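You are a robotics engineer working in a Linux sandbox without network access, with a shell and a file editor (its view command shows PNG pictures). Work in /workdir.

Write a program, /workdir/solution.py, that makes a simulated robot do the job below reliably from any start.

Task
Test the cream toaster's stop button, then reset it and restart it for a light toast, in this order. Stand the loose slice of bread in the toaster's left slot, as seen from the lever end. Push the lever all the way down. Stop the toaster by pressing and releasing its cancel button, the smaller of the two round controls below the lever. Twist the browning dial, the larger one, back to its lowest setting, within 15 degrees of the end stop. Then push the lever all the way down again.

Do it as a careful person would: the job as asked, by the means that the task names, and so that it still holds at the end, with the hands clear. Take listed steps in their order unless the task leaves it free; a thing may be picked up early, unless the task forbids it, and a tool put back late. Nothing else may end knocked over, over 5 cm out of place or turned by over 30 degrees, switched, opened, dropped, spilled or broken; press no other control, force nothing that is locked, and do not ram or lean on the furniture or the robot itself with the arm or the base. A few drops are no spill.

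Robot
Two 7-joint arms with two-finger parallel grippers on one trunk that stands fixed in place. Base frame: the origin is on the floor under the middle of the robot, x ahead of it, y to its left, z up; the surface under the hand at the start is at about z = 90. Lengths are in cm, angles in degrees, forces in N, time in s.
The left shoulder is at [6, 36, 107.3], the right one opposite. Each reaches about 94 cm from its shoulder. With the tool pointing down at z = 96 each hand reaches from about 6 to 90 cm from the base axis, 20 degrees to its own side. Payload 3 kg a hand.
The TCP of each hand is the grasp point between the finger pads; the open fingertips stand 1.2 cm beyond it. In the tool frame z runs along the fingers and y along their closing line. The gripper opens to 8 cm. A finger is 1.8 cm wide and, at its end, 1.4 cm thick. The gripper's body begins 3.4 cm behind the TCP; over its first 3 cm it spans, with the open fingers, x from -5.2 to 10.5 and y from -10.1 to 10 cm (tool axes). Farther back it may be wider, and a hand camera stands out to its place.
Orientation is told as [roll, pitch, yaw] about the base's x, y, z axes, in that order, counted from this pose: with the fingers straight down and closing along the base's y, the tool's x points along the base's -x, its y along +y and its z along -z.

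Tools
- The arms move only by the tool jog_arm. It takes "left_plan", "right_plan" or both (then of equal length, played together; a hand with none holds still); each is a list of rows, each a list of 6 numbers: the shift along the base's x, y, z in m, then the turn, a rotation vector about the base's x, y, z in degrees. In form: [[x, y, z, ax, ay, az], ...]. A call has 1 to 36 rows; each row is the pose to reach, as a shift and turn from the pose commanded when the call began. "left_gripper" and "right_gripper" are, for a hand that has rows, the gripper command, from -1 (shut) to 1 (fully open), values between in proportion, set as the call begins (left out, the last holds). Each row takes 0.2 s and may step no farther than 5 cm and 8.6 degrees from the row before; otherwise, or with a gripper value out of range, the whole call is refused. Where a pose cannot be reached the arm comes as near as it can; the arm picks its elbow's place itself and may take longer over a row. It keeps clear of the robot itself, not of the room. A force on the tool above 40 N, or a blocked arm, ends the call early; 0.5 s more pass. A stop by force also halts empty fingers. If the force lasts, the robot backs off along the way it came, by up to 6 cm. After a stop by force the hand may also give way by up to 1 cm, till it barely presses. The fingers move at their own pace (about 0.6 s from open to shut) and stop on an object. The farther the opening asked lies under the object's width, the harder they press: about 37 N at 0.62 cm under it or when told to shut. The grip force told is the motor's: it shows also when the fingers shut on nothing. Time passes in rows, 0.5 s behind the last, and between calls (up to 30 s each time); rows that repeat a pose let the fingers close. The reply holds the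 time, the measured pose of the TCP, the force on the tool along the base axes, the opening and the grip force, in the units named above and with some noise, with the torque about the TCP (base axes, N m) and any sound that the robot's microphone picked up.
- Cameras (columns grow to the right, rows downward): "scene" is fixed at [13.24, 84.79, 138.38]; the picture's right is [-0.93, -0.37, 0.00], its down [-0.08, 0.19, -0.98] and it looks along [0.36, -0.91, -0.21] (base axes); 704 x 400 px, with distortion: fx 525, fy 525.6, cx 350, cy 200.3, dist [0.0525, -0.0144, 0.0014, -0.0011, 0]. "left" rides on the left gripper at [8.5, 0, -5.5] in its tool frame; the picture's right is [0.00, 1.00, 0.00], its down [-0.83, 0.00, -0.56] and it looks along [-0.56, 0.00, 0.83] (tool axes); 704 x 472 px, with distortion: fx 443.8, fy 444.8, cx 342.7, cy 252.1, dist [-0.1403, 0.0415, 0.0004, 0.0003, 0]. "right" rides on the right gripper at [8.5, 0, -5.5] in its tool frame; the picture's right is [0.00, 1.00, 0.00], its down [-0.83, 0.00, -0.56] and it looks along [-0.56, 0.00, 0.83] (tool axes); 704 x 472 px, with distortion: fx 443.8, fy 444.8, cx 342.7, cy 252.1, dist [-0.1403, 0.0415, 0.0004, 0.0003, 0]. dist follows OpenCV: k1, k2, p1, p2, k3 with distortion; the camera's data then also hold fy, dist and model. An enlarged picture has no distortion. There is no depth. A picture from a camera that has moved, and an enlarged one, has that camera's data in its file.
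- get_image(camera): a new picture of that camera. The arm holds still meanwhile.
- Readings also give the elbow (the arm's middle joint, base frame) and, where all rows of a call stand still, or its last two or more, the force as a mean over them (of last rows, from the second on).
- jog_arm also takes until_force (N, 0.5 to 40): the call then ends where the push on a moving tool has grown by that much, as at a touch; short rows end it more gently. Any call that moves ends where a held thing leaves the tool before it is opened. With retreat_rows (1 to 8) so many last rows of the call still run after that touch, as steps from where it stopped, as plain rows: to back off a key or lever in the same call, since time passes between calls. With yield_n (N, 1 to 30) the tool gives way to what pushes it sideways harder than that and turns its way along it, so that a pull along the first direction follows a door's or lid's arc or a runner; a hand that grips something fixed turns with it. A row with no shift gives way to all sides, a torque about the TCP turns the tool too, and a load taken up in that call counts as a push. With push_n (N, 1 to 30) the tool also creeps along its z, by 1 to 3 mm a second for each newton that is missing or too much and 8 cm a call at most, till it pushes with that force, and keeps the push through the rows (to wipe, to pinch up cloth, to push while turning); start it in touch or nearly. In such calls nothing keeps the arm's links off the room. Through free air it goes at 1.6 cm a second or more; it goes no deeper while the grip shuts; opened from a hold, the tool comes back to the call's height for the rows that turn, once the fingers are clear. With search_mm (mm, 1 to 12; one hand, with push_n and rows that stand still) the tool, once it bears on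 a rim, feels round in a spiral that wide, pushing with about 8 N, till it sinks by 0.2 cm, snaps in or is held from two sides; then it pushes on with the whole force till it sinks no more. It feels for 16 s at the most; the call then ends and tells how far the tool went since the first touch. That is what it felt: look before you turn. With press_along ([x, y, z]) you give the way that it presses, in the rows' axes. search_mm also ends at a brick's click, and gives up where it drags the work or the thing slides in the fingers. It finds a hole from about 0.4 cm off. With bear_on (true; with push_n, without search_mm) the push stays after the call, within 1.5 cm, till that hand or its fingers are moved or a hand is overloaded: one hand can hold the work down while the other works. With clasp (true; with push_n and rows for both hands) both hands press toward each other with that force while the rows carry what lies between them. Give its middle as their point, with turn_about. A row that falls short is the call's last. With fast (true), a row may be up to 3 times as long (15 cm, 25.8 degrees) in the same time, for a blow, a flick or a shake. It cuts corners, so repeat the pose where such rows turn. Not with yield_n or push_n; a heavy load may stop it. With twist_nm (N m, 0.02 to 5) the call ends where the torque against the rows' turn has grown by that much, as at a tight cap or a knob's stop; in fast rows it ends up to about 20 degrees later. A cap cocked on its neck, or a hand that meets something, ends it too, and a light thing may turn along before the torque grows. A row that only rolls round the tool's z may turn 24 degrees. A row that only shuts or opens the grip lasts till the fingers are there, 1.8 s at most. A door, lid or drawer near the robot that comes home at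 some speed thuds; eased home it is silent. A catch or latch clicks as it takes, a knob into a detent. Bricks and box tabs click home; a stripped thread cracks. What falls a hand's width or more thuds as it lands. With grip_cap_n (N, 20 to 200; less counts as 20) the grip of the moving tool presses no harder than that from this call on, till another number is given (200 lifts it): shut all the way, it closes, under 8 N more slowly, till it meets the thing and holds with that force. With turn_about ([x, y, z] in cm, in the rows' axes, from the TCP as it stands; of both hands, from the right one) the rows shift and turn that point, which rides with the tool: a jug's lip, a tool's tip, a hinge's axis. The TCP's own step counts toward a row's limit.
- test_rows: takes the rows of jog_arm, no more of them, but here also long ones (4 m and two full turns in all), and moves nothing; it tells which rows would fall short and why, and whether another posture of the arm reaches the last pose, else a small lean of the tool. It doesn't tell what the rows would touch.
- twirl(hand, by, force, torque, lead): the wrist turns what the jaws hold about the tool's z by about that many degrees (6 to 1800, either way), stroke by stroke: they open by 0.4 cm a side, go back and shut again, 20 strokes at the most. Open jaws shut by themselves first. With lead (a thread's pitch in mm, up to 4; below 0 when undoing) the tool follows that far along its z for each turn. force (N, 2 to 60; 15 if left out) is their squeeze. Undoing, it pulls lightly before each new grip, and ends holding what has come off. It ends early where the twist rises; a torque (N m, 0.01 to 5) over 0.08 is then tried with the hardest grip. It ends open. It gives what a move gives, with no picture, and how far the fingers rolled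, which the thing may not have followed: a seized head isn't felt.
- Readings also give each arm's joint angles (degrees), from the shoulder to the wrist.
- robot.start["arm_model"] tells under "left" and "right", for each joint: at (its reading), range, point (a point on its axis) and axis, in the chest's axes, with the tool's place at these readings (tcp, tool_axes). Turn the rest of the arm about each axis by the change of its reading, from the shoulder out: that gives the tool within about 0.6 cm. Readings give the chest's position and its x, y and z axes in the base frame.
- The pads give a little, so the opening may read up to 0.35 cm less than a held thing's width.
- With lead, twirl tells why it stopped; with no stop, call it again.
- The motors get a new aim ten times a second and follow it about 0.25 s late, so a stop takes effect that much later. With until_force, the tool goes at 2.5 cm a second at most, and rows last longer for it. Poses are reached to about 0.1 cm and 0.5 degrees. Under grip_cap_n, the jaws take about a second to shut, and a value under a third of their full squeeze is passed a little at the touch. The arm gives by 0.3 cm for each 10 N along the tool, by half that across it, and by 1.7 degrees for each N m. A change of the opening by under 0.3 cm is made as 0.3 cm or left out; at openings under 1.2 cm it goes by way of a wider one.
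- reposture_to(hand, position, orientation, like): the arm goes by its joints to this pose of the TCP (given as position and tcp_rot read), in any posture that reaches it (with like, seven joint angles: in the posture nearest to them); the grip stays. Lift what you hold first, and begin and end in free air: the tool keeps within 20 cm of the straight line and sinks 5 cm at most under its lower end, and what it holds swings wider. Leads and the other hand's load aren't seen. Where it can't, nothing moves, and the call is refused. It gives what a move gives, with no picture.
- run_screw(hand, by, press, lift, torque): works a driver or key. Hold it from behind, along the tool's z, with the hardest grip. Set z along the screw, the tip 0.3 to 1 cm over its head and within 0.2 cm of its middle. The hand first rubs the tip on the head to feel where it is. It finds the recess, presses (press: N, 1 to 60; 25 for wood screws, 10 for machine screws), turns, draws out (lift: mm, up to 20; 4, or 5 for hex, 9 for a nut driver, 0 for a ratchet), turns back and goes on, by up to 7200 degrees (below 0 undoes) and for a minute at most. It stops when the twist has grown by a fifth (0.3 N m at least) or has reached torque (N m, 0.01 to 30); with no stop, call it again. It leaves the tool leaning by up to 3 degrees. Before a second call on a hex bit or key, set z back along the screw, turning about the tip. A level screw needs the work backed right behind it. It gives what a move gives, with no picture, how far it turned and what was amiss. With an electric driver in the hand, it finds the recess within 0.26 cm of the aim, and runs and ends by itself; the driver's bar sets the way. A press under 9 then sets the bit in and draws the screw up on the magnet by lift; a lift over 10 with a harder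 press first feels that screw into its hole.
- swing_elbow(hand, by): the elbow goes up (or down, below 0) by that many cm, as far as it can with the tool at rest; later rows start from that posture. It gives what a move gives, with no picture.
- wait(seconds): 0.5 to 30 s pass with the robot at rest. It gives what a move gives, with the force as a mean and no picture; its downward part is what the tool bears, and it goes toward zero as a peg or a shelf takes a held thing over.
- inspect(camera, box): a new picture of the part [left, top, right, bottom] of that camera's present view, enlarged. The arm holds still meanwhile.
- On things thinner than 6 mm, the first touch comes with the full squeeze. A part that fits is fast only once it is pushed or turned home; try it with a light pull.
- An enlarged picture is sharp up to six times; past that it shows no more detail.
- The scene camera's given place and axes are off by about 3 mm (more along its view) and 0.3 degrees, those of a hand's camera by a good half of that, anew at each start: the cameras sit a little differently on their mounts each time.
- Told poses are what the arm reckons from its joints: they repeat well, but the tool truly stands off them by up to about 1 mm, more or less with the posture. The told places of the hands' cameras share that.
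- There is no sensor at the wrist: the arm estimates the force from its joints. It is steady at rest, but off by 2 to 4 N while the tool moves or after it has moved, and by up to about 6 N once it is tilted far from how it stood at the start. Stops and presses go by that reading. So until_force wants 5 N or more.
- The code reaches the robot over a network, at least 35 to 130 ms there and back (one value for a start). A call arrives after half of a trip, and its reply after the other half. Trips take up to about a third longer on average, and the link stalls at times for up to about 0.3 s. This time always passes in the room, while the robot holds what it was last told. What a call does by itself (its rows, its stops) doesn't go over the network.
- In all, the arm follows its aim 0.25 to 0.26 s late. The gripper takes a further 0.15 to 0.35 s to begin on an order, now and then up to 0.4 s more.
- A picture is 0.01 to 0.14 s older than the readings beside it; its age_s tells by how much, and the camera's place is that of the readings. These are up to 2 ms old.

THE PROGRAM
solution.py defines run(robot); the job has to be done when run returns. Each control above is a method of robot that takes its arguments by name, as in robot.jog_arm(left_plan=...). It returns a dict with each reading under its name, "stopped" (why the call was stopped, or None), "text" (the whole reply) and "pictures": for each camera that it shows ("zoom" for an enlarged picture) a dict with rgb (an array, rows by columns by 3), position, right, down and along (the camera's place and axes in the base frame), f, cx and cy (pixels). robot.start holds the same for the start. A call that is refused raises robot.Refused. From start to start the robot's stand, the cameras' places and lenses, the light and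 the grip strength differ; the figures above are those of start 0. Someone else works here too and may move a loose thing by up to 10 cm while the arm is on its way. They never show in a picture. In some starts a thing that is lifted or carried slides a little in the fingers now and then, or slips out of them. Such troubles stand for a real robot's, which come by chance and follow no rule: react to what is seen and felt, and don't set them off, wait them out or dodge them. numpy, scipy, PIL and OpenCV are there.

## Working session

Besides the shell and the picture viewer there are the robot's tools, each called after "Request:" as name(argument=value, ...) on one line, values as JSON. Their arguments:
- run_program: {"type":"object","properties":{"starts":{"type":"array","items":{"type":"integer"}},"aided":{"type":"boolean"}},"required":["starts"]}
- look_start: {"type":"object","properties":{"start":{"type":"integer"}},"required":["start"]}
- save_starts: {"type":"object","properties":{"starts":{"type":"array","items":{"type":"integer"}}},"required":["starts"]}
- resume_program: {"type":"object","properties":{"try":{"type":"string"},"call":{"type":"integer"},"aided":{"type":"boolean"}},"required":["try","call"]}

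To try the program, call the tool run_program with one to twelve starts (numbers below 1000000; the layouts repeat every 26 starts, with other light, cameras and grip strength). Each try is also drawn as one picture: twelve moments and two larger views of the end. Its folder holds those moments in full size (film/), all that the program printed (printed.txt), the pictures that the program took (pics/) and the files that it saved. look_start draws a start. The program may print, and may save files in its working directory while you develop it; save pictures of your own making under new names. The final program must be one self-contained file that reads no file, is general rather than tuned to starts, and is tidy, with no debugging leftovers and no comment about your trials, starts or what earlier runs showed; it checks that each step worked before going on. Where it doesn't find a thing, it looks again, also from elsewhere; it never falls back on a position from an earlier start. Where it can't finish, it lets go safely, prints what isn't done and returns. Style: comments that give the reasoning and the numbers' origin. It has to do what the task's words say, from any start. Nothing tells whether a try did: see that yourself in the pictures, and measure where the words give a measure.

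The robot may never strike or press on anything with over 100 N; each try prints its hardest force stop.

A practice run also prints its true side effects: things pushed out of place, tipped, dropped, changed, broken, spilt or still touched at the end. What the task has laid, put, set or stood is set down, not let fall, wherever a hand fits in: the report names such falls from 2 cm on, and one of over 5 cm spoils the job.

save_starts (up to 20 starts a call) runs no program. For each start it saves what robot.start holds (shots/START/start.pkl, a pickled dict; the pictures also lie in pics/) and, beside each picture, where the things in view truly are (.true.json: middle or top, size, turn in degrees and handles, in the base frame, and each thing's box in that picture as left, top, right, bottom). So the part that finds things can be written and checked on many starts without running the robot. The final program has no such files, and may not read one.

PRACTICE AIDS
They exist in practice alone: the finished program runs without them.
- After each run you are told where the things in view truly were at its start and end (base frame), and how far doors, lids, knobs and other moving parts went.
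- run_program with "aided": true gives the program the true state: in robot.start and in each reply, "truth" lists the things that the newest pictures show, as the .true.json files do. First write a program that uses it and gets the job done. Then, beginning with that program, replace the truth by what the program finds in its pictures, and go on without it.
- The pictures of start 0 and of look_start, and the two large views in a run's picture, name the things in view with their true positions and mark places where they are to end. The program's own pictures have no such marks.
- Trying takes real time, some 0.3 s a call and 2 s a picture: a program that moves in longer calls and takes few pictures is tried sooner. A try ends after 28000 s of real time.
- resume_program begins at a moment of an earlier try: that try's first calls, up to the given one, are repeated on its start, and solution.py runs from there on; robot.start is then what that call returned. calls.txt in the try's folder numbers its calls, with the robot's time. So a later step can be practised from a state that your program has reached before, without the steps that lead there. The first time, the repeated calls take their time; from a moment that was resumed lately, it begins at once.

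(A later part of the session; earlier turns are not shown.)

Request:
run_program(starts=[100,101,102,103,104,105,106,107,108,109,110,111])

```text
start 100: the program ran to its end; ended at 167 s after 95 calls; force stops 0; side effects: none; picture: runs/016_start100/film.png
truly, at the start (base frame, cm): slice of bread middle [57.9, -35.0, 91.7]; toaster lever middle [83.1, -10.0, 102.6], slid to -0.0 (shut 0.0, open 7.6); toaster cancel button middle [72.5, -7.0, 93.8], slid to -0.0 (shut 0.0, open 0.2); toaster browning dial middle [72.2, -13.0, 93.8], turned to 100.0 degrees (shut 0.0, open 250.0); pie plate middle [58.0, -35.0, 91.2], turned -90.0 degrees; kernel cup middle [56.4, 15.2, 93.0], turned -120.0 degrees
truly, at the end (base frame, cm): slice of bread middle [84.6, -6.6, 99.4]; toaster lever middle [83.1, -10.0, 95.1], slid to 7.55 (shut 0.0, open 7.6); toaster cancel button middle [72.5, -7.0, 93.8], slid to -0.0 (shut 0.0, open 0.2); toaster browning dial middle [72.2, -13.0, 93.8], turned to 0.0 degrees (shut 0.0, open 250.0); toaster middle [86.2, -10.0, 99.5], turned -90.0 degrees; pie plate middle [58.0, -34.9, 91.2], turned -90.0 degrees; kernel cup middle [56.4, 15.2, 93.0], turned -120.0 degrees; popper hood middle [89.6, 40.0, 117.5], turned to -0.0 degrees (shut 0.0, open 105.0)
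truly, parts that move: toaster lever slides from 0 (shut) to 76 (open) mm: -0 at the start, -0 to 75.5 on the way, 75.5 at the end; toaster cancel button slides from 0 (shut) to 2 (open) mm: -0 at the start, -0 to 1.7 on the way, -0 at the end; toaster browning dial turns from 0 (shut) to 250 (open) degrees: 100 at the start, -0 to 100 on the way, 0 at the end; popper hood turns from 0 (shut) to 105 (open) degrees: -0 at the start, -0 to -0 on the way, -0 at the end; pan cupboard drawer slides from 0 (shut) to 374 (open) mm: 0 at the start, 0 to 0 on the way, 0 at the end
Done.

start 101: the program ran to its end; ended at 53 s after 25 calls; force stops 0; side effects: toaster lever was not taken as far as it goes; picture: runs/016_start101/film.png
truly, at the start (base frame, cm): slice of bread middle [57.9, -35.0, 91.7]; toaster lever middle [83.1, -10.0, 102.6], slid to -0.0 (shut 0.0, open 7.6); toaster cancel button middle [72.5, -7.0, 93.8], slid to -0.0 (shut 0.0, open 0.2); toaster browning dial middle [72.2, -13.0, 93.8], turned to 100.0 degrees (shut 0.0, open 250.0); pie plate middle [58.0, -35.0, 91.2], turned -90.0 degrees; kernel cup middle [56.4, 15.2, 93.0], turned -120.0 degrees
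truly, at the end (base frame, cm): slice of bread middle [68.7, -18.9, 90.9]; toaster lever middle [83.1, -10.0, 102.6], slid to -0.0 (shut 0.0, open 7.6); toaster cancel button middle [72.5, -7.0, 93.8], slid to -0.0 (shut 0.0, open 0.2); toaster browning dial middle [72.2, -13.0, 93.8], turned to 100.0 degrees (shut 0.0, open 250.0); toaster middle [86.2, -10.0, 99.5], turned -90.0 degrees; pie plate middle [58.0, -35.0, 91.2], turned -90.0 degrees; pan cupboard drawer middle [64.4, -15.2, 74.7], slid to 0.0 (shut 0.0, open 37.4); toaster plug middle [105.8, -25.0, 107.0], turned -90.0 degrees; bag of bread middle [87.7, -50.2, 96.3], turned -80.0 degrees
truly, parts that move: toaster lever slides from 0 (shut) to 76 (open) mm: -0 at the start, -0 to -0 on the way, -0 at the end; toaster cancel button slides from 0 (shut) to 2 (open) mm: -0 at the start, -0 to -0 on the way, -0 at the end; toaster browning dial turns from 0 (shut) to 250 (open) degrees: 100 at the start, 100 to 100 on the way, 100 at the end; popper hood turns from 0 (shut) to 105 (open) degrees: -0 at the start, -0 to -0 on the way, -0 at the end; pan cupboard drawer slides from 0 (shut) to 374 (open) mm: 0 at the start, 0 to 0 on the way, 0 at the end
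Stopped: the slice is off the plate.  Not done: stand the slice in the left slot; push the lever down; press cancel; turn the dial to its lowest; push the lever down again

start 102: the program ran to its end; ended at 126 s after 74 calls; force stops 0; side effects: none; picture: runs/016_start102/film.png
truly, at the start (base frame, cm): slice of bread middle [57.9, -35.0, 91.7]; toaster lever middle [83.1, -10.0, 102.6], slid to -0.0 (shut 0.0, open 7.6); toaster cancel button middle [72.5, -7.0, 93.8], slid to -0.0 (shut 0.0, open 0.2); toaster browning dial middle [72.2, -13.0, 93.8], turned to 100.0 degrees (shut 0.0, open 250.0); kernel cup middle [56.4, 15.2, 93.0], turned -120.0 degrees; pie plate middle [58.0, -35.0, 91.2], turned -90.0 degrees
truly, at the end (base frame, cm): slice of bread middle [83.8, -6.9, 99.4]; toaster lever middle [83.1, -10.0, 95.1], slid to 7.54 (shut 0.0, open 7.6); toaster cancel button middle [72.5, -7.0, 93.8], slid to -0.0 (shut 0.0, open 0.2); toaster browning dial middle [72.2, -13.0, 93.8], turned to 0.0 degrees (shut 0.0, open 250.0); toaster middle [86.2, -10.0, 99.5], turned -90.0 degrees; pie plate middle [58.0, -35.0, 91.2], turned -90.0 degrees; kernel cup middle [56.4, 15.2, 93.0], turned -120.0 degrees; popper hood middle [89.6, 40.0, 117.5], turned to -0.0 degrees (shut 0.0, open 105.0); pan cupboard drawer middle [64.4, -15.2, 74.7], slid to 0.0 (shut 0.0, open 37.4)
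truly, parts that move: toaster lever slides from 0 (shut) to 76 (open) mm: -0 at the start, -0 to 75.5 on the way, 75.4 at the end; toaster cancel button slides from 0 (shut) to 2 (open) mm: -0 at the start, -0 to 1.7 on the way, -0 at the end; toaster browning dial turns from 0 (shut) to 250 (open) degrees: 100 at the start, 0 to 100 on the way, 0 at the end; popper hood turns from 0 (shut) to 105 (open) degrees: -0 at the start, -0 to -0 on the way, -0 at the end; pan cupboard drawer slides from 0 (shut) to 374 (open) mm: 0 at the start, 0 to 0 on the way, 0 at the end; popper switch slides from 0 (shut) to 2 (open) mm: -0 at the start, -0 to -0 on the way, -0 at the end
Done.

start 103: the program ran to its end; ended at 140 s after 82 calls; force stops 0; side effects: none; picture: runs/016_start103/film.png
truly, at the start (base frame, cm): slice of bread middle [57.9, -35.0, 91.7]; toaster lever middle [83.1, -10.0, 102.6], slid to -0.0 (shut 0.0, open 7.6); toaster cancel button middle [72.5, -7.0, 93.8], slid to -0.0 (shut 0.0, open 0.2); toaster browning dial middle [72.2, -13.0, 93.8], turned to 100.0 degrees (shut 0.0, open 250.0); kernel cup middle [56.4, 15.2, 93.0], turned -120.0 degrees; popper hood middle [89.6, 40.0, 117.5], turned to -0.0 degrees (shut 0.0, open 105.0); pie plate middle [58.0, -35.0, 91.2], turned -90.0 degrees; popcorn bowl middle [68.0, 40.0, 95.0], turned -90.0 degrees; toaster middle [86.2, -10.0, 99.5], turned -90.0 degrees; popper switch middle [84.8, 34.3, 95.0], slid to -0.0 (shut 0.0, open 0.2)
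truly, at the end (base frame, cm): slice of bread middle [84.6, -6.8, 99.3]; toaster lever middle [83.2, -9.9, 95.1], slid to 7.54 (shut 0.0, open 7.6); toaster cancel button middle [72.6, -6.8, 93.8], slid to -0.0 (shut 0.0, open 0.2); toaster browning dial middle [72.2, -12.8, 93.8], turned to 0.1 degrees (shut 0.0, open 250.0); toaster middle [86.3, -9.9, 99.5], turned -90.0 degrees; pie plate middle [58.0, -35.0, 91.2], turned -90.0 degrees; kernel cup middle [56.4, 15.2, 93.0], turned -120.0 degrees; popper hood middle [89.6, 40.0, 117.5], turned to -0.0 degrees (shut 0.0, open 105.0)
truly, parts that move: toaster lever slides from 0 (shut) to 76 (open) mm: -0 at the start, -0 to 75.5 on the way, 75.4 at the end; toaster cancel button slides from 0 (shut) to 2 (open) mm: -0 at the start, -0 to 1.3 on the way, -0 at the end; toaster browning dial turns from 0 (shut) to 250 (open) degrees: 100 at the start, 0.1 to 100 on the way, 0.1 at the end; popper hood turns from 0 (shut) to 105 (open) degrees: -0 at the start, -0 to -0 on the way, -0 at the end; popper switch slides from 0 (shut) to 2 (open) mm: -0 at the start, -0 to -0 on the way, -0 at the end; pan cupboard drawer slides from 0 (shut) to 374 (open) mm: 0 at the start, 0 to 0 on the way, 0 at the end
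Done.

start 104: the program ran to its end; ended at 134 s after 74 calls; force stops 0; side effects: none; picture: runs/016_start104/film.png
truly, at the start (base frame, cm): slice of bread middle [52.9, -40.1, 91.7]; toaster lever middle [78.1, -15.0, 102.6], slid to -0.0 (shut 0.0, open 7.6); toaster cancel button middle [67.5, -12.0, 93.8], slid to -0.0 (shut 0.0, open 0.2); toaster browning dial middle [67.1, -18.0, 93.8], turned to 100.0 degrees (shut 0.0, open 250.0); kernel cup middle [51.4, 10.2, 93.0], turned -120.0 degrees; popper hood middle [84.6, 35.0, 117.5], turned to -0.0 degrees (shut 0.0, open 105.0); toaster middle [81.2, -15.0, 99.5], turned -90.0 degrees; popcorn bowl middle [63.0, 35.0, 95.0], turned -90.0 degrees; pie plate middle [53.0, -40.0, 91.2], turned -90.0 degrees; popper switch middle [79.8, 29.3, 95.0], slid to -0.0 (shut 0.0, open 0.2)
truly, at the end (base frame, cm): slice of bread middle [79.3, -12.6, 99.4]; toaster lever middle [78.1, -15.1, 95.1], slid to 7.54 (shut 0.0, open 7.6); toaster cancel button middle [67.5, -12.2, 93.8], slid to -0.0 (shut 0.0, open 0.2); toaster browning dial middle [67.2, -18.2, 93.8], turned to 0.0 degrees (shut 0.0, open 250.0); toaster middle [81.2, -15.1, 99.5], turned -90.0 degrees; pie plate middle [53.0, -40.0, 91.2], turned -90.0 degrees; kernel cup middle [51.4, 10.2, 93.0], turned -120.0 degrees; popper hood middle [84.6, 35.0, 117.5], turned to -0.0 degrees (shut 0.0, open 105.0); pan cupboard drawer middle [59.4, -20.2, 74.7], slid to 0.0 (shut 0.0, open 37.4)
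truly, parts that move: toaster lever slides from 0 (shut) to 76 (open) mm: -0 at the start, -0 to 75.5 on the way, 75.4 at the end; toaster cancel button slides from 0 (shut) to 2 (open) mm: -0 at the start, -0 to 2 on the way, -0 at the end; toaster browning dial turns from 0 (shut) to 250 (open) degrees: 100 at the start, -0 to 100 on the way, 0 at the end; popper hood turns from 0 (shut) to 105 (open) degrees: -0 at the start, -0 to -0 on the way, -0 at the end; popper switch slides from 0 (shut) to 2 (open) mm: -0 at the start, -0 to -0 on the way, -0 at the end; pan cupboard drawer slides from 0 (shut) to 374 (open) mm: 0 at the start, 0 to 0 on the way, 0 at the end
Done.

start 105: the program ran to its end; ended at 146 s after 82 calls; force stops 0; side effects: none; picture: runs/016_start105/film.png
truly, at the start (base frame, cm): slice of bread middle [57.9, -30.0, 91.7]; toaster lever middle [83.1, -5.0, 102.6], slid to -0.0 (shut 0.0, open 7.6); toaster cancel button middle [72.5, -2.0, 93.8], slid to -0.0 (shut 0.0, open 0.2); toaster browning dial middle [72.2, -8.0, 93.8], turned to 100.0 degrees (shut 0.0, open 250.0); pie plate middle [58.0, -30.0, 91.2], turned -90.0 degrees; kernel cup middle [56.4, 20.2, 93.0], turned -120.0 degrees
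truly, at the end (base frame, cm): slice of bread middle [84.5, -1.9, 99.3]; toaster lever middle [83.1, -5.0, 95.1], slid to 7.54 (shut 0.0, open 7.6); toaster cancel button middle [72.5, -2.0, 93.8], slid to -0.0 (shut 0.0, open 0.2); toaster browning dial middle [72.2, -8.0, 93.8], turned to 0.0 degrees (shut 0.0, open 250.0); toaster middle [86.2, -5.0, 99.5], turned -90.0 degrees; pie plate middle [58.0, -30.0, 91.2], turned -90.0 degrees; kernel cup middle [56.4, 20.2, 93.0], turned -120.0 degrees; pan cupboard drawer middle [64.4, -10.2, 74.7], slid to 0.0 (shut 0.0, open 37.4)
truly, parts that move: toaster lever slides from 0 (shut) to 76 (open) mm: -0 at the start, -0 to 75.5 on the way, 75.4 at the end; toaster cancel button slides from 0 (shut) to 2 (open) mm: -0 at the start, -0 to 1.7 on the way, -0 at the end; toaster browning dial turns from 0 (shut) to 250 (open) degrees: 100 at the start, -0 to 100 on the way, 0 at the end; popper hood turns from 0 (shut) to 105 (open) degrees: -0 at the start, -0 to -0 on the way, -0 at the end; pan cupboard drawer slides from 0 (shut) to 374 (open) mm: 0 at the start, 0 to 0 on the way, 0 at the end; popper switch slides from 0 (shut) to 2 (open) mm: -0 at the start, -0 to -0 on the way, -0 at the end
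Done.

start 106: the program ran to its end; ended at 143 s after 84 calls; force stops 0; side effects: none; picture: runs/016_start106/film.png
truly, at the start (base frame, cm): slice of bread middle [57.9, -35.0, 91.7]; toaster lever middle [83.1, -10.0, 102.6], slid to -0.0 (shut 0.0, open 7.6); toaster cancel button middle [72.5, -7.0, 93.8], slid to -0.0 (shut 0.0, open 0.2); toaster browning dial middle [72.2, -13.0, 93.8], turned to 100.0 degrees (shut 0.0, open 250.0); kernel cup middle [56.4, 15.2, 93.0], turned -120.0 degrees; pie plate middle [58.0, -35.0, 91.2], turned -90.0 degrees
truly, at the end (base frame, cm): slice of bread middle [84.0, -6.9, 99.4]; toaster lever middle [83.1, -10.0, 95.1], slid to 7.54 (shut 0.0, open 7.6); toaster cancel button middle [72.5, -7.1, 93.8], slid to -0.0 (shut 0.0, open 0.2); toaster browning dial middle [72.2, -13.1, 93.8], turned to 0.0 degrees (shut 0.0, open 250.0); toaster middle [86.2, -10.0, 99.5], turned -90.0 degrees; pie plate middle [58.0, -35.0, 91.2], turned -90.0 degrees
truly, parts that move: toaster lever slides from 0 (shut) to 76 (open) mm: -0 at the start, -0 to 75.5 on the way, 75.4 at the end; toaster cancel button slides from 0 (shut) to 2 (open) mm: -0 at the start, -0 to 1.7 on the way, -0 at the end; toaster browning dial turns from 0 (shut) to 250 (open) degrees: 100 at the start, -0 to 100 on the way, 0 at the end; popper hood turns from 0 (shut) to 105 (open) degrees: -0 at the start, -0 to -0 on the way, -0 at the end
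Done.

start 107: the program ran to its end; ended at 148 s after 82 calls; force stops 0; side effects: none; picture: runs/016_start107/film.png
truly, at the start (base frame, cm): slice of bread middle [52.9, -40.1, 91.7]; toaster lever middle [78.1, -15.0, 102.6], slid to -0.0 (shut 0.0, open 7.6); toaster cancel button middle [67.5, -12.0, 93.8], slid to -0.0 (shut 0.0, open 0.2); toaster browning dial middle [67.1, -18.0, 93.8], turned to 100.0 degrees (shut 0.0, open 250.0); kernel cup middle [51.4, 10.2, 93.0], turned -120.0 degrees; pie plate middle [53.0, -40.0, 91.2], turned -90.0 degrees
truly, at the end (base frame, cm): slice of bread middle [79.3, -11.9, 99.3]; toaster lever middle [78.1, -15.0, 95.1], slid to 7.54 (shut 0.0, open 7.6); toaster cancel button middle [67.6, -12.0, 93.8], slid to -0.0 (shut 0.0, open 0.2); toaster browning dial middle [67.2, -18.0, 93.8], turned to 0.0 degrees (shut 0.0, open 250.0); toaster middle [81.3, -15.0, 99.5], turned -90.0 degrees; pie plate middle [53.0, -40.0, 91.2], turned -90.0 degrees; kernel cup middle [51.4, 10.2, 93.0], turned -120.0 degrees; popper hood middle [84.6, 35.0, 117.5], turned to -0.0 degrees (shut 0.0, open 105.0); pan cupboard drawer middle [59.4, -20.2, 74.7], slid to 0.0 (shut 0.0, open 37.4)
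truly, parts that move: toaster lever slides from 0 (shut) to 76 (open) mm: -0 at the start, -0 to 75.5 on the way, 75.4 at the end; toaster cancel button slides from 0 (shut) to 2 (open) mm: -0 at the start, -0 to 1.3 on the way, -0 at the end; toaster browning dial turns from 0 (shut) to 250 (open) degrees: 100 at the start, -0 to 100 on the way, 0 at the end; popper hood turns from 0 (shut) to 105 (open) degrees: -0 at the start, -0 to -0 on the way, -0 at the end; pan cupboard drawer slides from 0 (shut) to 374 (open) mm: 0 at the start, 0 to 0 on the way, 0 at the end
Done.

start 108: the program ran to its end; ended at 130 s after 74 calls; force stops 0; side effects: none; picture: runs/016_start108/film.png
truly, at the start (base frame, cm): slice of bread middle [57.9, -30.0, 91.7]; toaster lever middle [83.1, -5.0, 102.6], slid to -0.0 (shut 0.0, open 7.6); toaster cancel button middle [72.5, -2.0, 93.8], slid to -0.0 (shut 0.0, open 0.2); toaster browning dial middle [72.2, -8.0, 93.8], turned to 100.0 degrees (shut 0.0, open 250.0); pie plate middle [58.0, -30.0, 91.2], turned -90.0 degrees; kernel cup middle [56.4, 20.2, 93.0], turned -120.0 degrees
truly, at the end (base frame, cm): slice of bread middle [84.0, -1.9, 99.3]; toaster lever middle [83.1, -5.0, 95.1], slid to 7.54 (shut 0.0, open 7.6); toaster cancel button middle [72.5, -2.1, 93.8], slid to -0.0 (shut 0.0, open 0.2); toaster browning dial middle [72.2, -8.1, 93.8], turned to 0.0 degrees (shut 0.0, open 250.0); toaster middle [86.2, -5.0, 99.5], turned -90.0 degrees; pie plate middle [58.0, -30.0, 91.2], turned -90.0 degrees; popper hood middle [89.6, 45.0, 117.5], turned to -0.0 degrees (shut 0.0, open 105.0)
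truly, parts that move: toaster lever slides from 0 (shut) to 76 (open) mm: -0 at the start, -0 to 75.5 on the way, 75.4 at the end; toaster cancel button slides from 0 (shut) to 2 (open) mm: -0 at the start, -0 to 1.3 on the way, -0 at the end; toaster browning dial turns from 0 (shut) to 250 (open) degrees: 100 at the start, -0 to 100.1 on the way, 0 at the end; popper hood turns from 0 (shut) to 105 (open) degrees: -0 at the start, -0 to -0 on the way, -0 at the end
Done.

start 109: the program ran to its end; ended at 130 s after 74 calls; force stops 0; side effects: none; picture: runs/016_start109/film.png
truly, at the start (base frame, cm): slice of bread middle [57.9, -35.1, 91.7]; toaster lever middle [83.1, -10.0, 102.6], slid to -0.0 (shut 0.0, open 7.6); toaster cancel button middle [72.5, -7.0, 93.8], slid to -0.0 (shut 0.0, open 0.2); toaster browning dial middle [72.2, -13.0, 93.8], turned to 100.0 degrees (shut 0.0, open 250.0); kernel cup middle [56.4, 15.2, 93.0], turned -120.0 degrees; pie plate middle [58.0, -35.0, 91.2], turned -90.0 degrees; popcorn bowl middle [68.0, 40.0, 95.0], turned -90.0 degrees
truly, at the end (base frame, cm): slice of bread middle [83.9, -6.9, 99.4]; toaster lever middle [83.1, -10.0, 95.1], slid to 7.54 (shut 0.0, open 7.6); toaster cancel button middle [72.6, -6.9, 93.8], slid to -0.0 (shut 0.0, open 0.2); toaster browning dial middle [72.2, -12.9, 93.8], turned to 0.0 degrees (shut 0.0, open 250.0); toaster middle [86.2, -10.0, 99.5], turned -90.0 degrees; pie plate middle [58.0, -35.0, 91.2], turned -90.0 degrees; kernel cup middle [56.4, 15.2, 93.0], turned -120.0 degrees; popper hood middle [89.6, 40.0, 117.5], turned to -0.0 degrees (shut 0.0, open 105.0); pan cupboard drawer middle [64.4, -15.2, 74.7], slid to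 0.0 (shut 0.0, open 37.4)
truly, parts that move: toaster lever slides from 0 (shut) to 76 (open) mm: -0 at the start, -0 to 75.5 on the way, 75.4 at the end; toaster cancel button slides from 0 (shut) to 2 (open) mm: -0 at the start, -0 to 1.6 on the way, -0 at the end; toaster browning dial turns from 0 (shut) to 250 (open) degrees: 100 at the start, -0 to 100 on the way, 0 at the end; popper hood turns from 0 (shut) to 105 (open) degrees: -0 at the start, -0 to -0 on the way, -0 at the end; pan cupboard drawer slides from 0 (shut) to 374 (open) mm: 0 at the start, 0 to 0 on the way, 0 at the end; popper switch slides from 0 (shut) to 2 (open) mm: -0 at the start, -0 to -0 on the way, -0 at the end
Done.

start 110: the program ran to its end; ended at 127 s after 74 calls; force stops 0; side effects: none; picture: runs/016_start110/film.png
truly, at the start (base frame, cm): slice of bread middle [52.9, -40.1, 91.7]; toaster lever middle [78.1, -15.0, 102.6], slid to -0.0 (shut 0.0, open 7.6); toaster cancel button middle [67.5, -12.0, 93.8], slid to -0.0 (shut 0.0, open 0.2); toaster browning dial middle [67.1, -18.0, 93.8], turned to 100.0 degrees (shut 0.0, open 250.0); kernel cup middle [51.4, 10.2, 93.0], turned -120.0 degrees; pie plate middle [53.0, -40.0, 91.2], turned -90.0 degrees; popper hood middle [84.6, 35.0, 117.5], turned to -0.0 degrees (shut 0.0, open 105.0); popcorn bowl middle [63.0, 35.0, 95.0], turned -90.0 degrees
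truly, at the end (base frame, cm): slice of bread middle [79.1, -11.9, 99.4]; toaster lever middle [78.1, -15.0, 95.1], slid to 7.54 (shut 0.0, open 7.6); toaster cancel button middle [67.5, -12.0, 93.8], slid to -0.0 (shut 0.0, open 0.2); toaster browning dial middle [67.2, -18.0, 93.8], turned to 0.0 degrees (shut 0.0, open 250.0); toaster middle [81.2, -15.0, 99.5], turned -90.0 degrees; pie plate middle [53.0, -40.0, 91.2], turned -90.0 degrees; popper hood middle [84.6, 35.0, 117.5], turned to -0.0 degrees (shut 0.0, open 105.0)
truly, parts that move: toaster lever slides from 0 (shut) to 76 (open) mm: -0 at the start, -0 to 75.5 on the way, 75.4 at the end; toaster cancel button slides from 0 (shut) to 2 (open) mm: -0 at the start, -0 to 1.6 on the way, -0 at the end; toaster browning dial turns from 0 (shut) to 250 (open) degrees: 100 at the start, -0 to 100 on the way, 0 at the end; popper hood turns from 0 (shut) to 105 (open) degrees: -0 at the start, -0 to -0 on the way, -0 at the end
Done.

start 111: the program ran to its end; ended at 47 s after 26 calls; force stops 0; side effects: bread is still touched; toaster lever was not taken as far as it goes; picture: runs/016_start111/film.png
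truly, at the start (base frame, cm): slice of bread middle [57.9, -30.0, 91.7]; toaster lever middle [83.1, -5.0, 102.6], slid to -0.0 (shut 0.0, open 7.6); toaster cancel button middle [72.5, -2.0, 93.8], slid to -0.0 (shut 0.0, open 0.2); toaster browning dial middle [72.2, -8.0, 93.8], turned to 100.0 degrees (shut 0.0, open 250.0); pie plate middle [58.0, -30.0, 91.2], turned -90.0 degrees; kernel cup middle [56.4, 20.2, 93.0], turned -120.0 degrees
truly, at the end (base frame, cm): slice of bread middle [84.1, -1.9, 115.4]; toaster lever middle [83.1, -5.0, 102.6], slid to -0.0 (shut 0.0, open 7.6); toaster cancel button middle [72.5, -2.0, 93.8], slid to -0.0 (shut 0.0, open 0.2); toaster browning dial middle [72.2, -8.0, 93.8], turned to 100.0 degrees (shut 0.0, open 250.0); toaster middle [86.2, -5.0, 99.5], turned -90.0 degrees; toaster plug middle [105.8, -20.0, 107.0], turned -90.0 degrees; kernel cup middle [56.4, 20.2, 93.0], turned -120.0 degrees; popper hood middle [89.6, 45.0, 117.5], turned to -0.0 degrees (shut 0.0, open 105.0)
truly, parts that move: toaster lever slides from 0 (shut) to 76 (open) mm: -0 at the start, -0 to -0 on the way, -0 at the end; toaster cancel button slides from 0 (shut) to 2 (open) mm: -0 at the start, -0 to -0 on the way, -0 at the end; toaster browning dial turns from 0 (shut) to 250 (open) degrees: 100 at the start, 100 to 100 on the way, 100 at the end; popper hood turns from 0 (shut) to 105 (open) degrees: -0 at the start, -0 to -0 on the way, -0 at the end; pan cupboard drawer slides from 0 (shut) to 374 (open) mm: 0 at the start, 0 to 0 on the way, 0 at the end
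Stopped: the toaster was lost from sight.  Not done: stand the slice in the left slot; push the lever down; press cancel; turn the dial to its lowest; push the lever down again
```

```bash
cd /workdir; cat dev/lg.sh; echo ---101; cut -c1-230 runs/016_start101/log.txt; echo ---111; cut -c1-230 runs/016_start111/log.txt
```

```text
#!/bin/bash
# lg.sh RUN [from] [to]
sed -n "${2:-1},${3:-999}p" /workdir/runs/$1/log.txt | sed -E 's/<(load|take_slice|_run_code|push_lever|survey)//g; s/ +/ /g; s/\[ /[/g; s/ \]/]/g; s/, /,/g; s/stopped in row/STOP/' | cut -c1-${4:-175}
---101
    mount_error [-0.29 -0.01  0.3 ]
    mount_error [-0.23  0.12 -0.01]
    search_toaster ([ 72.81 -10.16   0.05], 0.64)
t=3.2 watch_toaster<find_toaster<load l p=[ 68.54   8.45 129.17] e=0.07 r=[0.0, -34.1, -68.6] F=[2.7, 0.3, -2.0] g=7.99/0.1 q=[19, 10, -1, 82, 28, 67, -58] 
  PIC 1 get_image left 
    update_toaster True
    find_slice outline[[ 52.8 -39.6  92.5]..[ 63.2 -30.   92.5]]
t=5.8 look_down<survey<take_slice<load r p=[ 59.14 -34.77 109.83] e=0.04 r=[0.1, 12.0, -0.2] F=[-0.1, 0.6, 0.7] g=7.99/0.1 q=[1, 4, 1, 108, 0, 80, 1] 
  PIC 2 get_image right 
    find_slice outline[[ 52.8 -40.   92.5]..[ 63.6 -30.   92.5]]
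    find_plate ([ 58.02 -35.01  90.  ], 0.97)
    find_slice outline[[ 52.7  -39.8   92.63]..[ 63.4  -29.9   92.63]]
t=9.6 push_slice<take_slice<load r p=[ 58.03 -28.83  98.44] e=0.04 r=[-0.2, -13.9, 90.3] F=[-0.6, -1.6, -0.4] g=0.0/21.4 q=[2, 2, 3, 130, 19, 48, -98] 
  PIC 3 get_image right 
    shift_of_slice 0.56
t=12.5 push_slice<take_slice<load r p=[ 58.11 -28.81  93.48] e=0.06 r=[-0.3, -13.9, 90.2] F=[-0.4, -0.2, 0.2] g=0.0/22.3 q=[2, 7, 3, 132, 21, 41, -101] 
t=15.8 push_slice<take_slice<load r p=[ 58.03 -34.95  92.47] e=0.03 r=[0.4, -0.5, 89.6] F=[-0.6, 0.3, -0.7] g=0.0/22.1 q=[2, 8, -1, 132, 1, 40, -89] 
t=17.1 push_slice<take_slice<load r p=[ 58.05 -34.26  94.47] e=0.02 r=[0.4, -0.5, 89.7] F=[-0.4, -0.4, -0.9] g=0.0/22.3 q=[3, 6, -1, 132, 1, 43, -88] 
t=20.8 look_down<survey<take_slice<load r p=[ 59.15 -40.75 109.86] e=0.09 r=[-0.1, 11.9, -0.1] F=[-1.2, 0.3, -1.0] g=7.99/0.0 q=[-1, 4, -4, 108, -1, 80, -5] 
  PIC 4 get_image right 
    find_slice outline[[ 51.8 -45.8  92.5]..[ 63.4 -35.6  92.5]]
    find_plate ([ 57.98 -34.95  90.  ], 0.71)
    find_slice outline[[ 51.8  -45.6   93.45]..[ 63.   -35.8   93.45]]
t=23.8 scoop_slice<take_slice<load r p=[ 57.22 -46.08 102.87] e=0.06 r=[42.3, 0.2, -41.2] F=[-1.1, 0.2, 2.4] g=5.59/0.0 q=[-7, -5, -12, 137, 57, 47, -19] 
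  PIC 5 get_image right 
    shift_of_slice 0.25
t=28.2 scoop_slice<take_slice<load r p=[ 57.29 -46.07  93.97] e=0.08 r=[41.9, -0.2, -41.1] F=[-0.7, -1.6, 3.0] g=5.59/0.2 q=[-7, 5, -12, 137, 69, 42, -33] 
t=30.7 scoop_slice<take_slice<load r p=[ 57.61 -42.57  95.68] e=0.07 r=[41.9, -0.2, -41.1] F=[0.2, -1.3, 1.5] g=5.59/0.4 q=[-4, 2, -10, 139, 69, 40, -29] 
t=32.0 scoop_slice<take_slice<load r p=[ 57.36 -42.83  95.34] e=0.06 r=[42.1, 0.2, -41.5] F=[0.2, -1.3, 2.1] g=3.0/0.0 q=[-5, 2, -10, 139, 70, 40, -29] 
t=35.4 grip<scoop_slice<take_slice<load r p=[ 57.37 -42.83  95.37] e=0.03 r=[42.1, 0.2, -41.5] F=[0.1, -1.3, 1.9] g=0.73/0.6 q=[-5, 2, -10, 139, 70, 40, -29] 
t=40.0 scoop_slice<take_slice<load r p=[ 57.82 -38.89 107.37] e=0.04 r=[-0.1, -34.8, -6.6] F=[-2.3, -0.4, 0.2] g=0.73/0.0 q=[-17, -16, 14, 149, 5, 12, 1] 
t=41.7 load r p=[ 57.83 -38.84 118.  ] e=0.05 r=[0.0, -34.7, -6.6] F=[-0.1, 1.1, -1.2] g=0.73/0.3 q=[-15, -24, 12, 140, 6, 29, 0] 
t=45.1 measure_held<load r p=[ 64.63 -11.95 122.04] e=0.06 r=[-0.2, -44.3, 44.9] F=[-0.5, -1.0, 2.4] g=0.73/0.1 q=[16, -6, 5, 118, 35, 31, -48] 
  PIC 6 inspect left 
    find_slice None
    measure_held None
t=49.7 look_down<survey<take_slice<load r p=[ 58.89 -40.32 109.77] e=0.05 r=[0.2, 11.9, 0.0] F=[0.1, 0.2, -0.6] g=7.99/0.0 q=[-1, 3, -4, 109, -1, 80, -4]  heard: thud
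  PIC 7 get_image right 
    find_slice outline[[ 63.  -25.6  92.5]..[ 74.  -14.   92.5]]
t=52.7 look_down<survey<take_slice<load r p=[ 69.19 -19.1  109.84] e=0.13 r=[0.1, 12.2, 0.3] F=[1.2, 0.0, 0.0] g=7.99/0.0 q=[11, 27, 5, 75, 1, 90, 14] 
  PIC 8 get_image right 
    find_plate ([ 65.26 -21.61  90.  ], 0.10)
    find_slice outline[[ 63.29 -25.19  91.4 ]..[ 73.99 -12.69  91.4 ]]
---111
    mount_error [-0.26 -0.11  0.34]
    mount_error [ 0.31 -0.24 -0.38]
    search_toaster ([72.91 -5.07  0.19], 0.29)
t=3.1 watch_toaster<find_toaster<load l p=[ 68.49  13.46 129.22] e=0.08 r=[-0.1, -34.2, -68.4] F=[-1.5, -0.8, 1.5] g=8.0/0.1 q=[16, 8, -4, 85, 30, 70, -62] 
  PIC 1 get_image left 
    update_toaster True
    find_slice outline[[ 52.8 -34.6  92.5]..[ 63.6 -25.   92.5]]
t=5.1 look_down<survey<take_slice<load r p=[ 59.43 -29.79 109.8 ] e=0.07 r=[0.2, 12.0, 0.0] F=[-1.0, -0.8, -0.6] g=8.0/0.0 q=[0, 4, 6, 107, 1, 81, 6] 
  PIC 2 get_image right 
    find_slice outline[[ 52.8 -35.   92.5]..[ 63.4 -25.   92.5]]
    find_plate ([ 58.02 -30.    90.  ], 0.96)
    find_slice outline[[ 52.7  -34.7   92.61]..[ 63.4  -24.9   92.61]]
t=8.7 push_slice<take_slice<load r p=[ 58.04 -23.92  98.4 ] e=0.02 r=[-0.3, -13.8, 90.2] F=[-0.5, -0.7, 0.8] g=0.0/26.4 q=[1, 3, 9, 130, 18, 46, -93] 
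  PIC 3 get_image right 
    shift_of_slice 0.35
t=11.4 push_slice<take_slice<load r p=[ 57.98 -23.95  93.48] e=0.10 r=[0.0, -14.3, 89.9] F=[-0.3, -0.7, 1.3] g=0.0/26.6 q=[1, 8, 9, 131, 20, 40, -95] 
t=14.6 push_slice<take_slice<load r p=[ 58.08 -30.04  92.37] e=0.09 r=[0.3, 0.0, 90.0] F=[-1.3, -0.2, 0.2] g=0.0/27.1 q=[2, 8, 4, 132, -1, 40, -83] 
t=15.8 push_slice<take_slice<load r p=[ 58.02 -29.28  94.39] e=0.09 r=[0.2, 0.0, 90.0] F=[-0.3, -1.8, -1.1] g=0.0/27.0 q=[3, 6, 4, 131, -1, 43, -82] 
t=19.4 look_down<survey<take_slice<load r p=[ 59.26 -35.75 109.74] e=0.13 r=[0.0, 12.0, -0.2] F=[0.3, -1.4, -1.1] g=8.0/0.0 q=[-1, 4, 1, 108, 0, 80, 0] 
  PIC 4 get_image right 
    find_slice outline[[ 51.6 -41.   92.5]..[ 63.4 -30.8  92.5]]
    find_plate ([ 58.01 -29.97  90.  ], 0.69)
    find_slice outline[[ 51.69 -40.79  93.5 ]..[ 62.89 -30.89  93.5 ]]
t=22.1 scoop_slice<take_slice<load r p=[ 56.96 -41.19 103.01] e=0.10 r=[42.2, 0.0, -42.8] F=[0.8, -0.4, 1.9] g=5.6/0.1 q=[-5, -8, -8, 141, 60, 41, -15] 
  PIC 5 get_image right 
    shift_of_slice 0.50
t=26.4 scoop_slice<take_slice<load r p=[ 57.04 -41.17  93.94] e=0.07 r=[41.8, 0.1, -42.3] F=[-0.3, -0.7, 2.4] g=5.6/0.0 q=[-4, 3, -8, 141, 74, 37, -31] 
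t=28.7 scoop_slice<take_slice<load r p=[ 57.45 -37.68  95.71] e=0.03 r=[41.7, 0.1, -42.3] F=[-0.6, -0.3, -0.6] g=5.6/0.3 q=[-1, 0, -5, 142, 74, 34, -27] 
t=29.9 scoop_slice<take_slice<load r p=[ 57.24 -37.97  95.37] e=0.05 r=[42.2, -0.1, -42.7] F=[0.7, 0.8, 2.0] g=3.0/0.0 q=[-1, 0, -6, 142, 75, 34, -28] 
t=31.9 grip<scoop_slice<take_slice<load r p=[ 57.24 -37.97  95.37] e=0.00 r=[42.2, -0.1, -42.7] F=[0.7, 0.9, 2.3] g=0.85/1.3 q=[-1, 0, -6, 142, 75, 34, -28] 
t=36.5 scoop_slice<take_slice<load r p=[ 57.72 -34.03 107.47] e=0.11 r=[-0.1, -35.2, -7.6] F=[-1.6, -0.7, -0.1] g=0.83/0.8 q=[-20, -17, 24, 150, 0, 12, 12] 
t=38.1 load r p=[ 57.74 -34.02 117.9 ] e=0.10 r=[0.0, -35.1, -7.7] F=[-1.3, -0.3, -1.2] g=0.83/1.2 q=[-16, -25, 18, 140, 3, 29, 8] 
t=41.4 measure_held<load r p=[ 64.66  -6.94 122.03] e=0.05 r=[-0.4, -44.1, 45.4] F=[0.4, -0.3, 0.9] g=0.83/1.4 q=[13, -3, 12, 115, 30, 28, -41] 
  PIC 6 inspect left 
    find_slice outline[[ 61.33  -9.27 112.13]..[ 68.76  -1.85 123.13]]
t=44.4 measure_held<load r p=[ 64.71  -7.   122.02] e=0.05 r=[0.3, -44.0, 0.4] F=[-0.8, -0.6, 0.8] g=0.83/0.8 q=[7, -2, 21, 113, -34, 33, 51] 
  PIC 7 inspect left 
    find_slice outline[[ 59.7   -6.36 112.42]..[ 71.7   -6.21 123.02]]
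    measure_held ([ 0.09  0.99 -0.09], 0.36)
  PIC 8 inspect left 
    find_slice outline[[ 59.61  -7.37 112.62]..[ 71.49  -5.67 122.72]]
t=47.2 insert_slice<load r p=[ 82.96  -1.72 119.67] e=0.06 r=[0.0, -44.2, -7.4] F=[-0.5, -1.0, 0.6] g=0.83/1.2 q=[17, 39, 18, 58, -45, 53, 53] 
  PIC 9 get_image left 
    search_toaster ([72.71 -5.08  0.46], 0.29)
```

View /workdir/runs/016_start101/film.png

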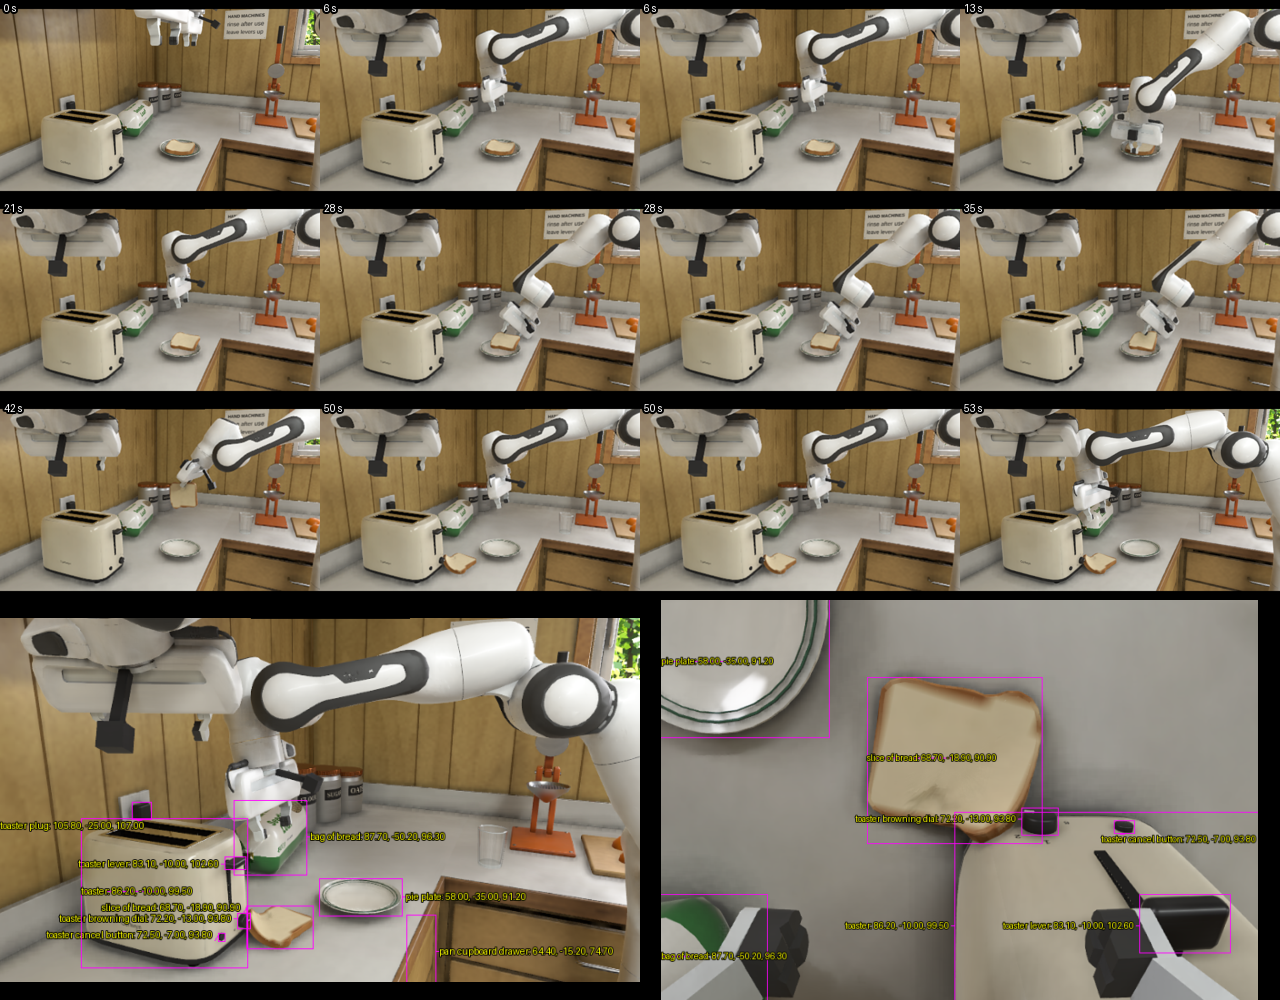

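```bash
cd /workdir; ls runs/016_start101/pics runs/016_start111/pics | grep png; cat dev/mont.py; cat dev/tools.py; cat dev/t9.py
```

```text
000_left.png
000_right.png
000_scene.png
002_left.png
005_right.png
007_right.png
014_right.png
016_right.png
027_zoom.png
030_right.png
032_right.png
000_left.png
000_right.png
000_scene.png
002_left.png
005_right.png
007_right.png
014_right.png
016_right.png
027_zoom.png
030_zoom.png
031_zoom.png
033_left.png
import sys,cv2,numpy as np
def mont(files,cols,out,scale=1.0):
    ims=[cv2.imread(f) for f in files]
    h=max(i.shape[0] for i in ims); w=max(i.shape[1] for i in ims)
    rows=(len(ims)+cols-1)//cols
    M=np.zeros((rows*h,cols*w,3),np.uint8)
    for k,i in enumerate(ims):
        M[k//cols*h:k//cols*h+i.shape[0],k%cols*w:k%cols*w+i.shape[1]]=i
    if scale!=1: M=cv2.resize(M,None,fx=scale,fy=scale,interpolation=cv2.INTER_AREA)
    cv2.imwrite(out,M)
if __name__=='__main__':
    mont(sys.argv[4:],int(sys.argv[2]),sys.argv[1],float(sys.argv[3]))
import sys; sys.path.insert(0,'/workdir/dev')
from lib import *
import json,glob
def L(run,name): return pickle.load(open(glob.glob(f'/workdir/runs/{run}*')[0]+f'/{name}.pkl','rb'))['pic']
def LP(path):
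    P=json.load(open(path.replace('.png','.json')))
    P={k:(np.array(v,float) if isinstance(v,list) else v) for k,v in P.items()}
    P['rgb']=cv2.imread(path)[:,:,::-1].copy(); return P
def ortho(P,o,u,v,nu,nv,res):
    a,b=np.meshgrid(np.arange(nu)*res,np.arange(nv)*res)
    X=np.asarray(o,float)+a[...,None]*np.asarray(u,float)+b[...,None]*np.asarray(v,float)
    uv=project(P,X).astype(np.float32)
    return cv2.remap(P['rgb'],uv[...,0],uv[...,1],cv2.INTER_CUBIC)
def grid(im,px,lab0,lab1):
    im=im.copy()
    for i in range(0,im.shape[1],px):
        im[:,i]=im[:,i]*0.7+np.array([0,0,255])*0.3
        if (i//px)%2==0: cv2.putText(im,str(lab0(i//px)),(i,10),0,0.35,(255,0,0))
    for i in range(0,im.shape[0],px):
        im[i]=im[i]*0.7+np.array([0,0,255])*0.3
        if (i//px)%2==0: cv2.putText(im,str(lab1(i//px)),(0,i),0,0.35,(255,0,0))
    return im
def save(n,im): cv2.imwrite('/workdir/dev/'+n+'.png',np.ascontiguousarray(im[:,:,::-1]))
src=open('p1_see.py').read().replace("    return outline\n","    return outline,best\n")
exec(src)
import tools as T, glob, pickle, json
np.set_printoptions(precision=1,suppress=True,linewidth=170)
out=[]
for s in range(40):
  st=pickle.load(open(f'../shots/{s}/start.pkl','rb'))
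  for h in('right','left'):
    v=View(st['pictures'][h]); o,b=find_slice(v,np.array([60,-15,92.5]),X,Y,(35,65),0.2)
    if o is not None or h=='right': out.append(f"{s}{h[0]} {b:.2f} {None if o is None else (o.max(0)+o.min(0))[:2]/2}")
print('; '.join(out))
for r in('013_start1','014_start0','014_start2','014_start4'):
  g=View(T.LP(f'../runs/{r}/pics/000_right.png')).grey; out=[]
  for f in sorted(glob.glob(f'../runs/{r}/pics/*right.png')):
    v=View(T.LP(f),0,g); o,b=find_slice(v,np.array([60,-15,92.5]),X,Y,(35,65),0.2)
    out.append(f"{f[-13:-10]} {b:.2f} {None if o is None else (o.max(0)+o.min(0))[:2]/2}")
  print(r,'; '.join(out))
```

```bash
cd /workdir; python3 dev/mont.py dev/m1.png 2 0.9 runs/016_start101/pics/027_zoom.png runs/016_start111/pics/027_zoom.png runs/016_start101/pics/002_left.png runs/016_start111/pics/033_left.png
```

```text
(no output)
```

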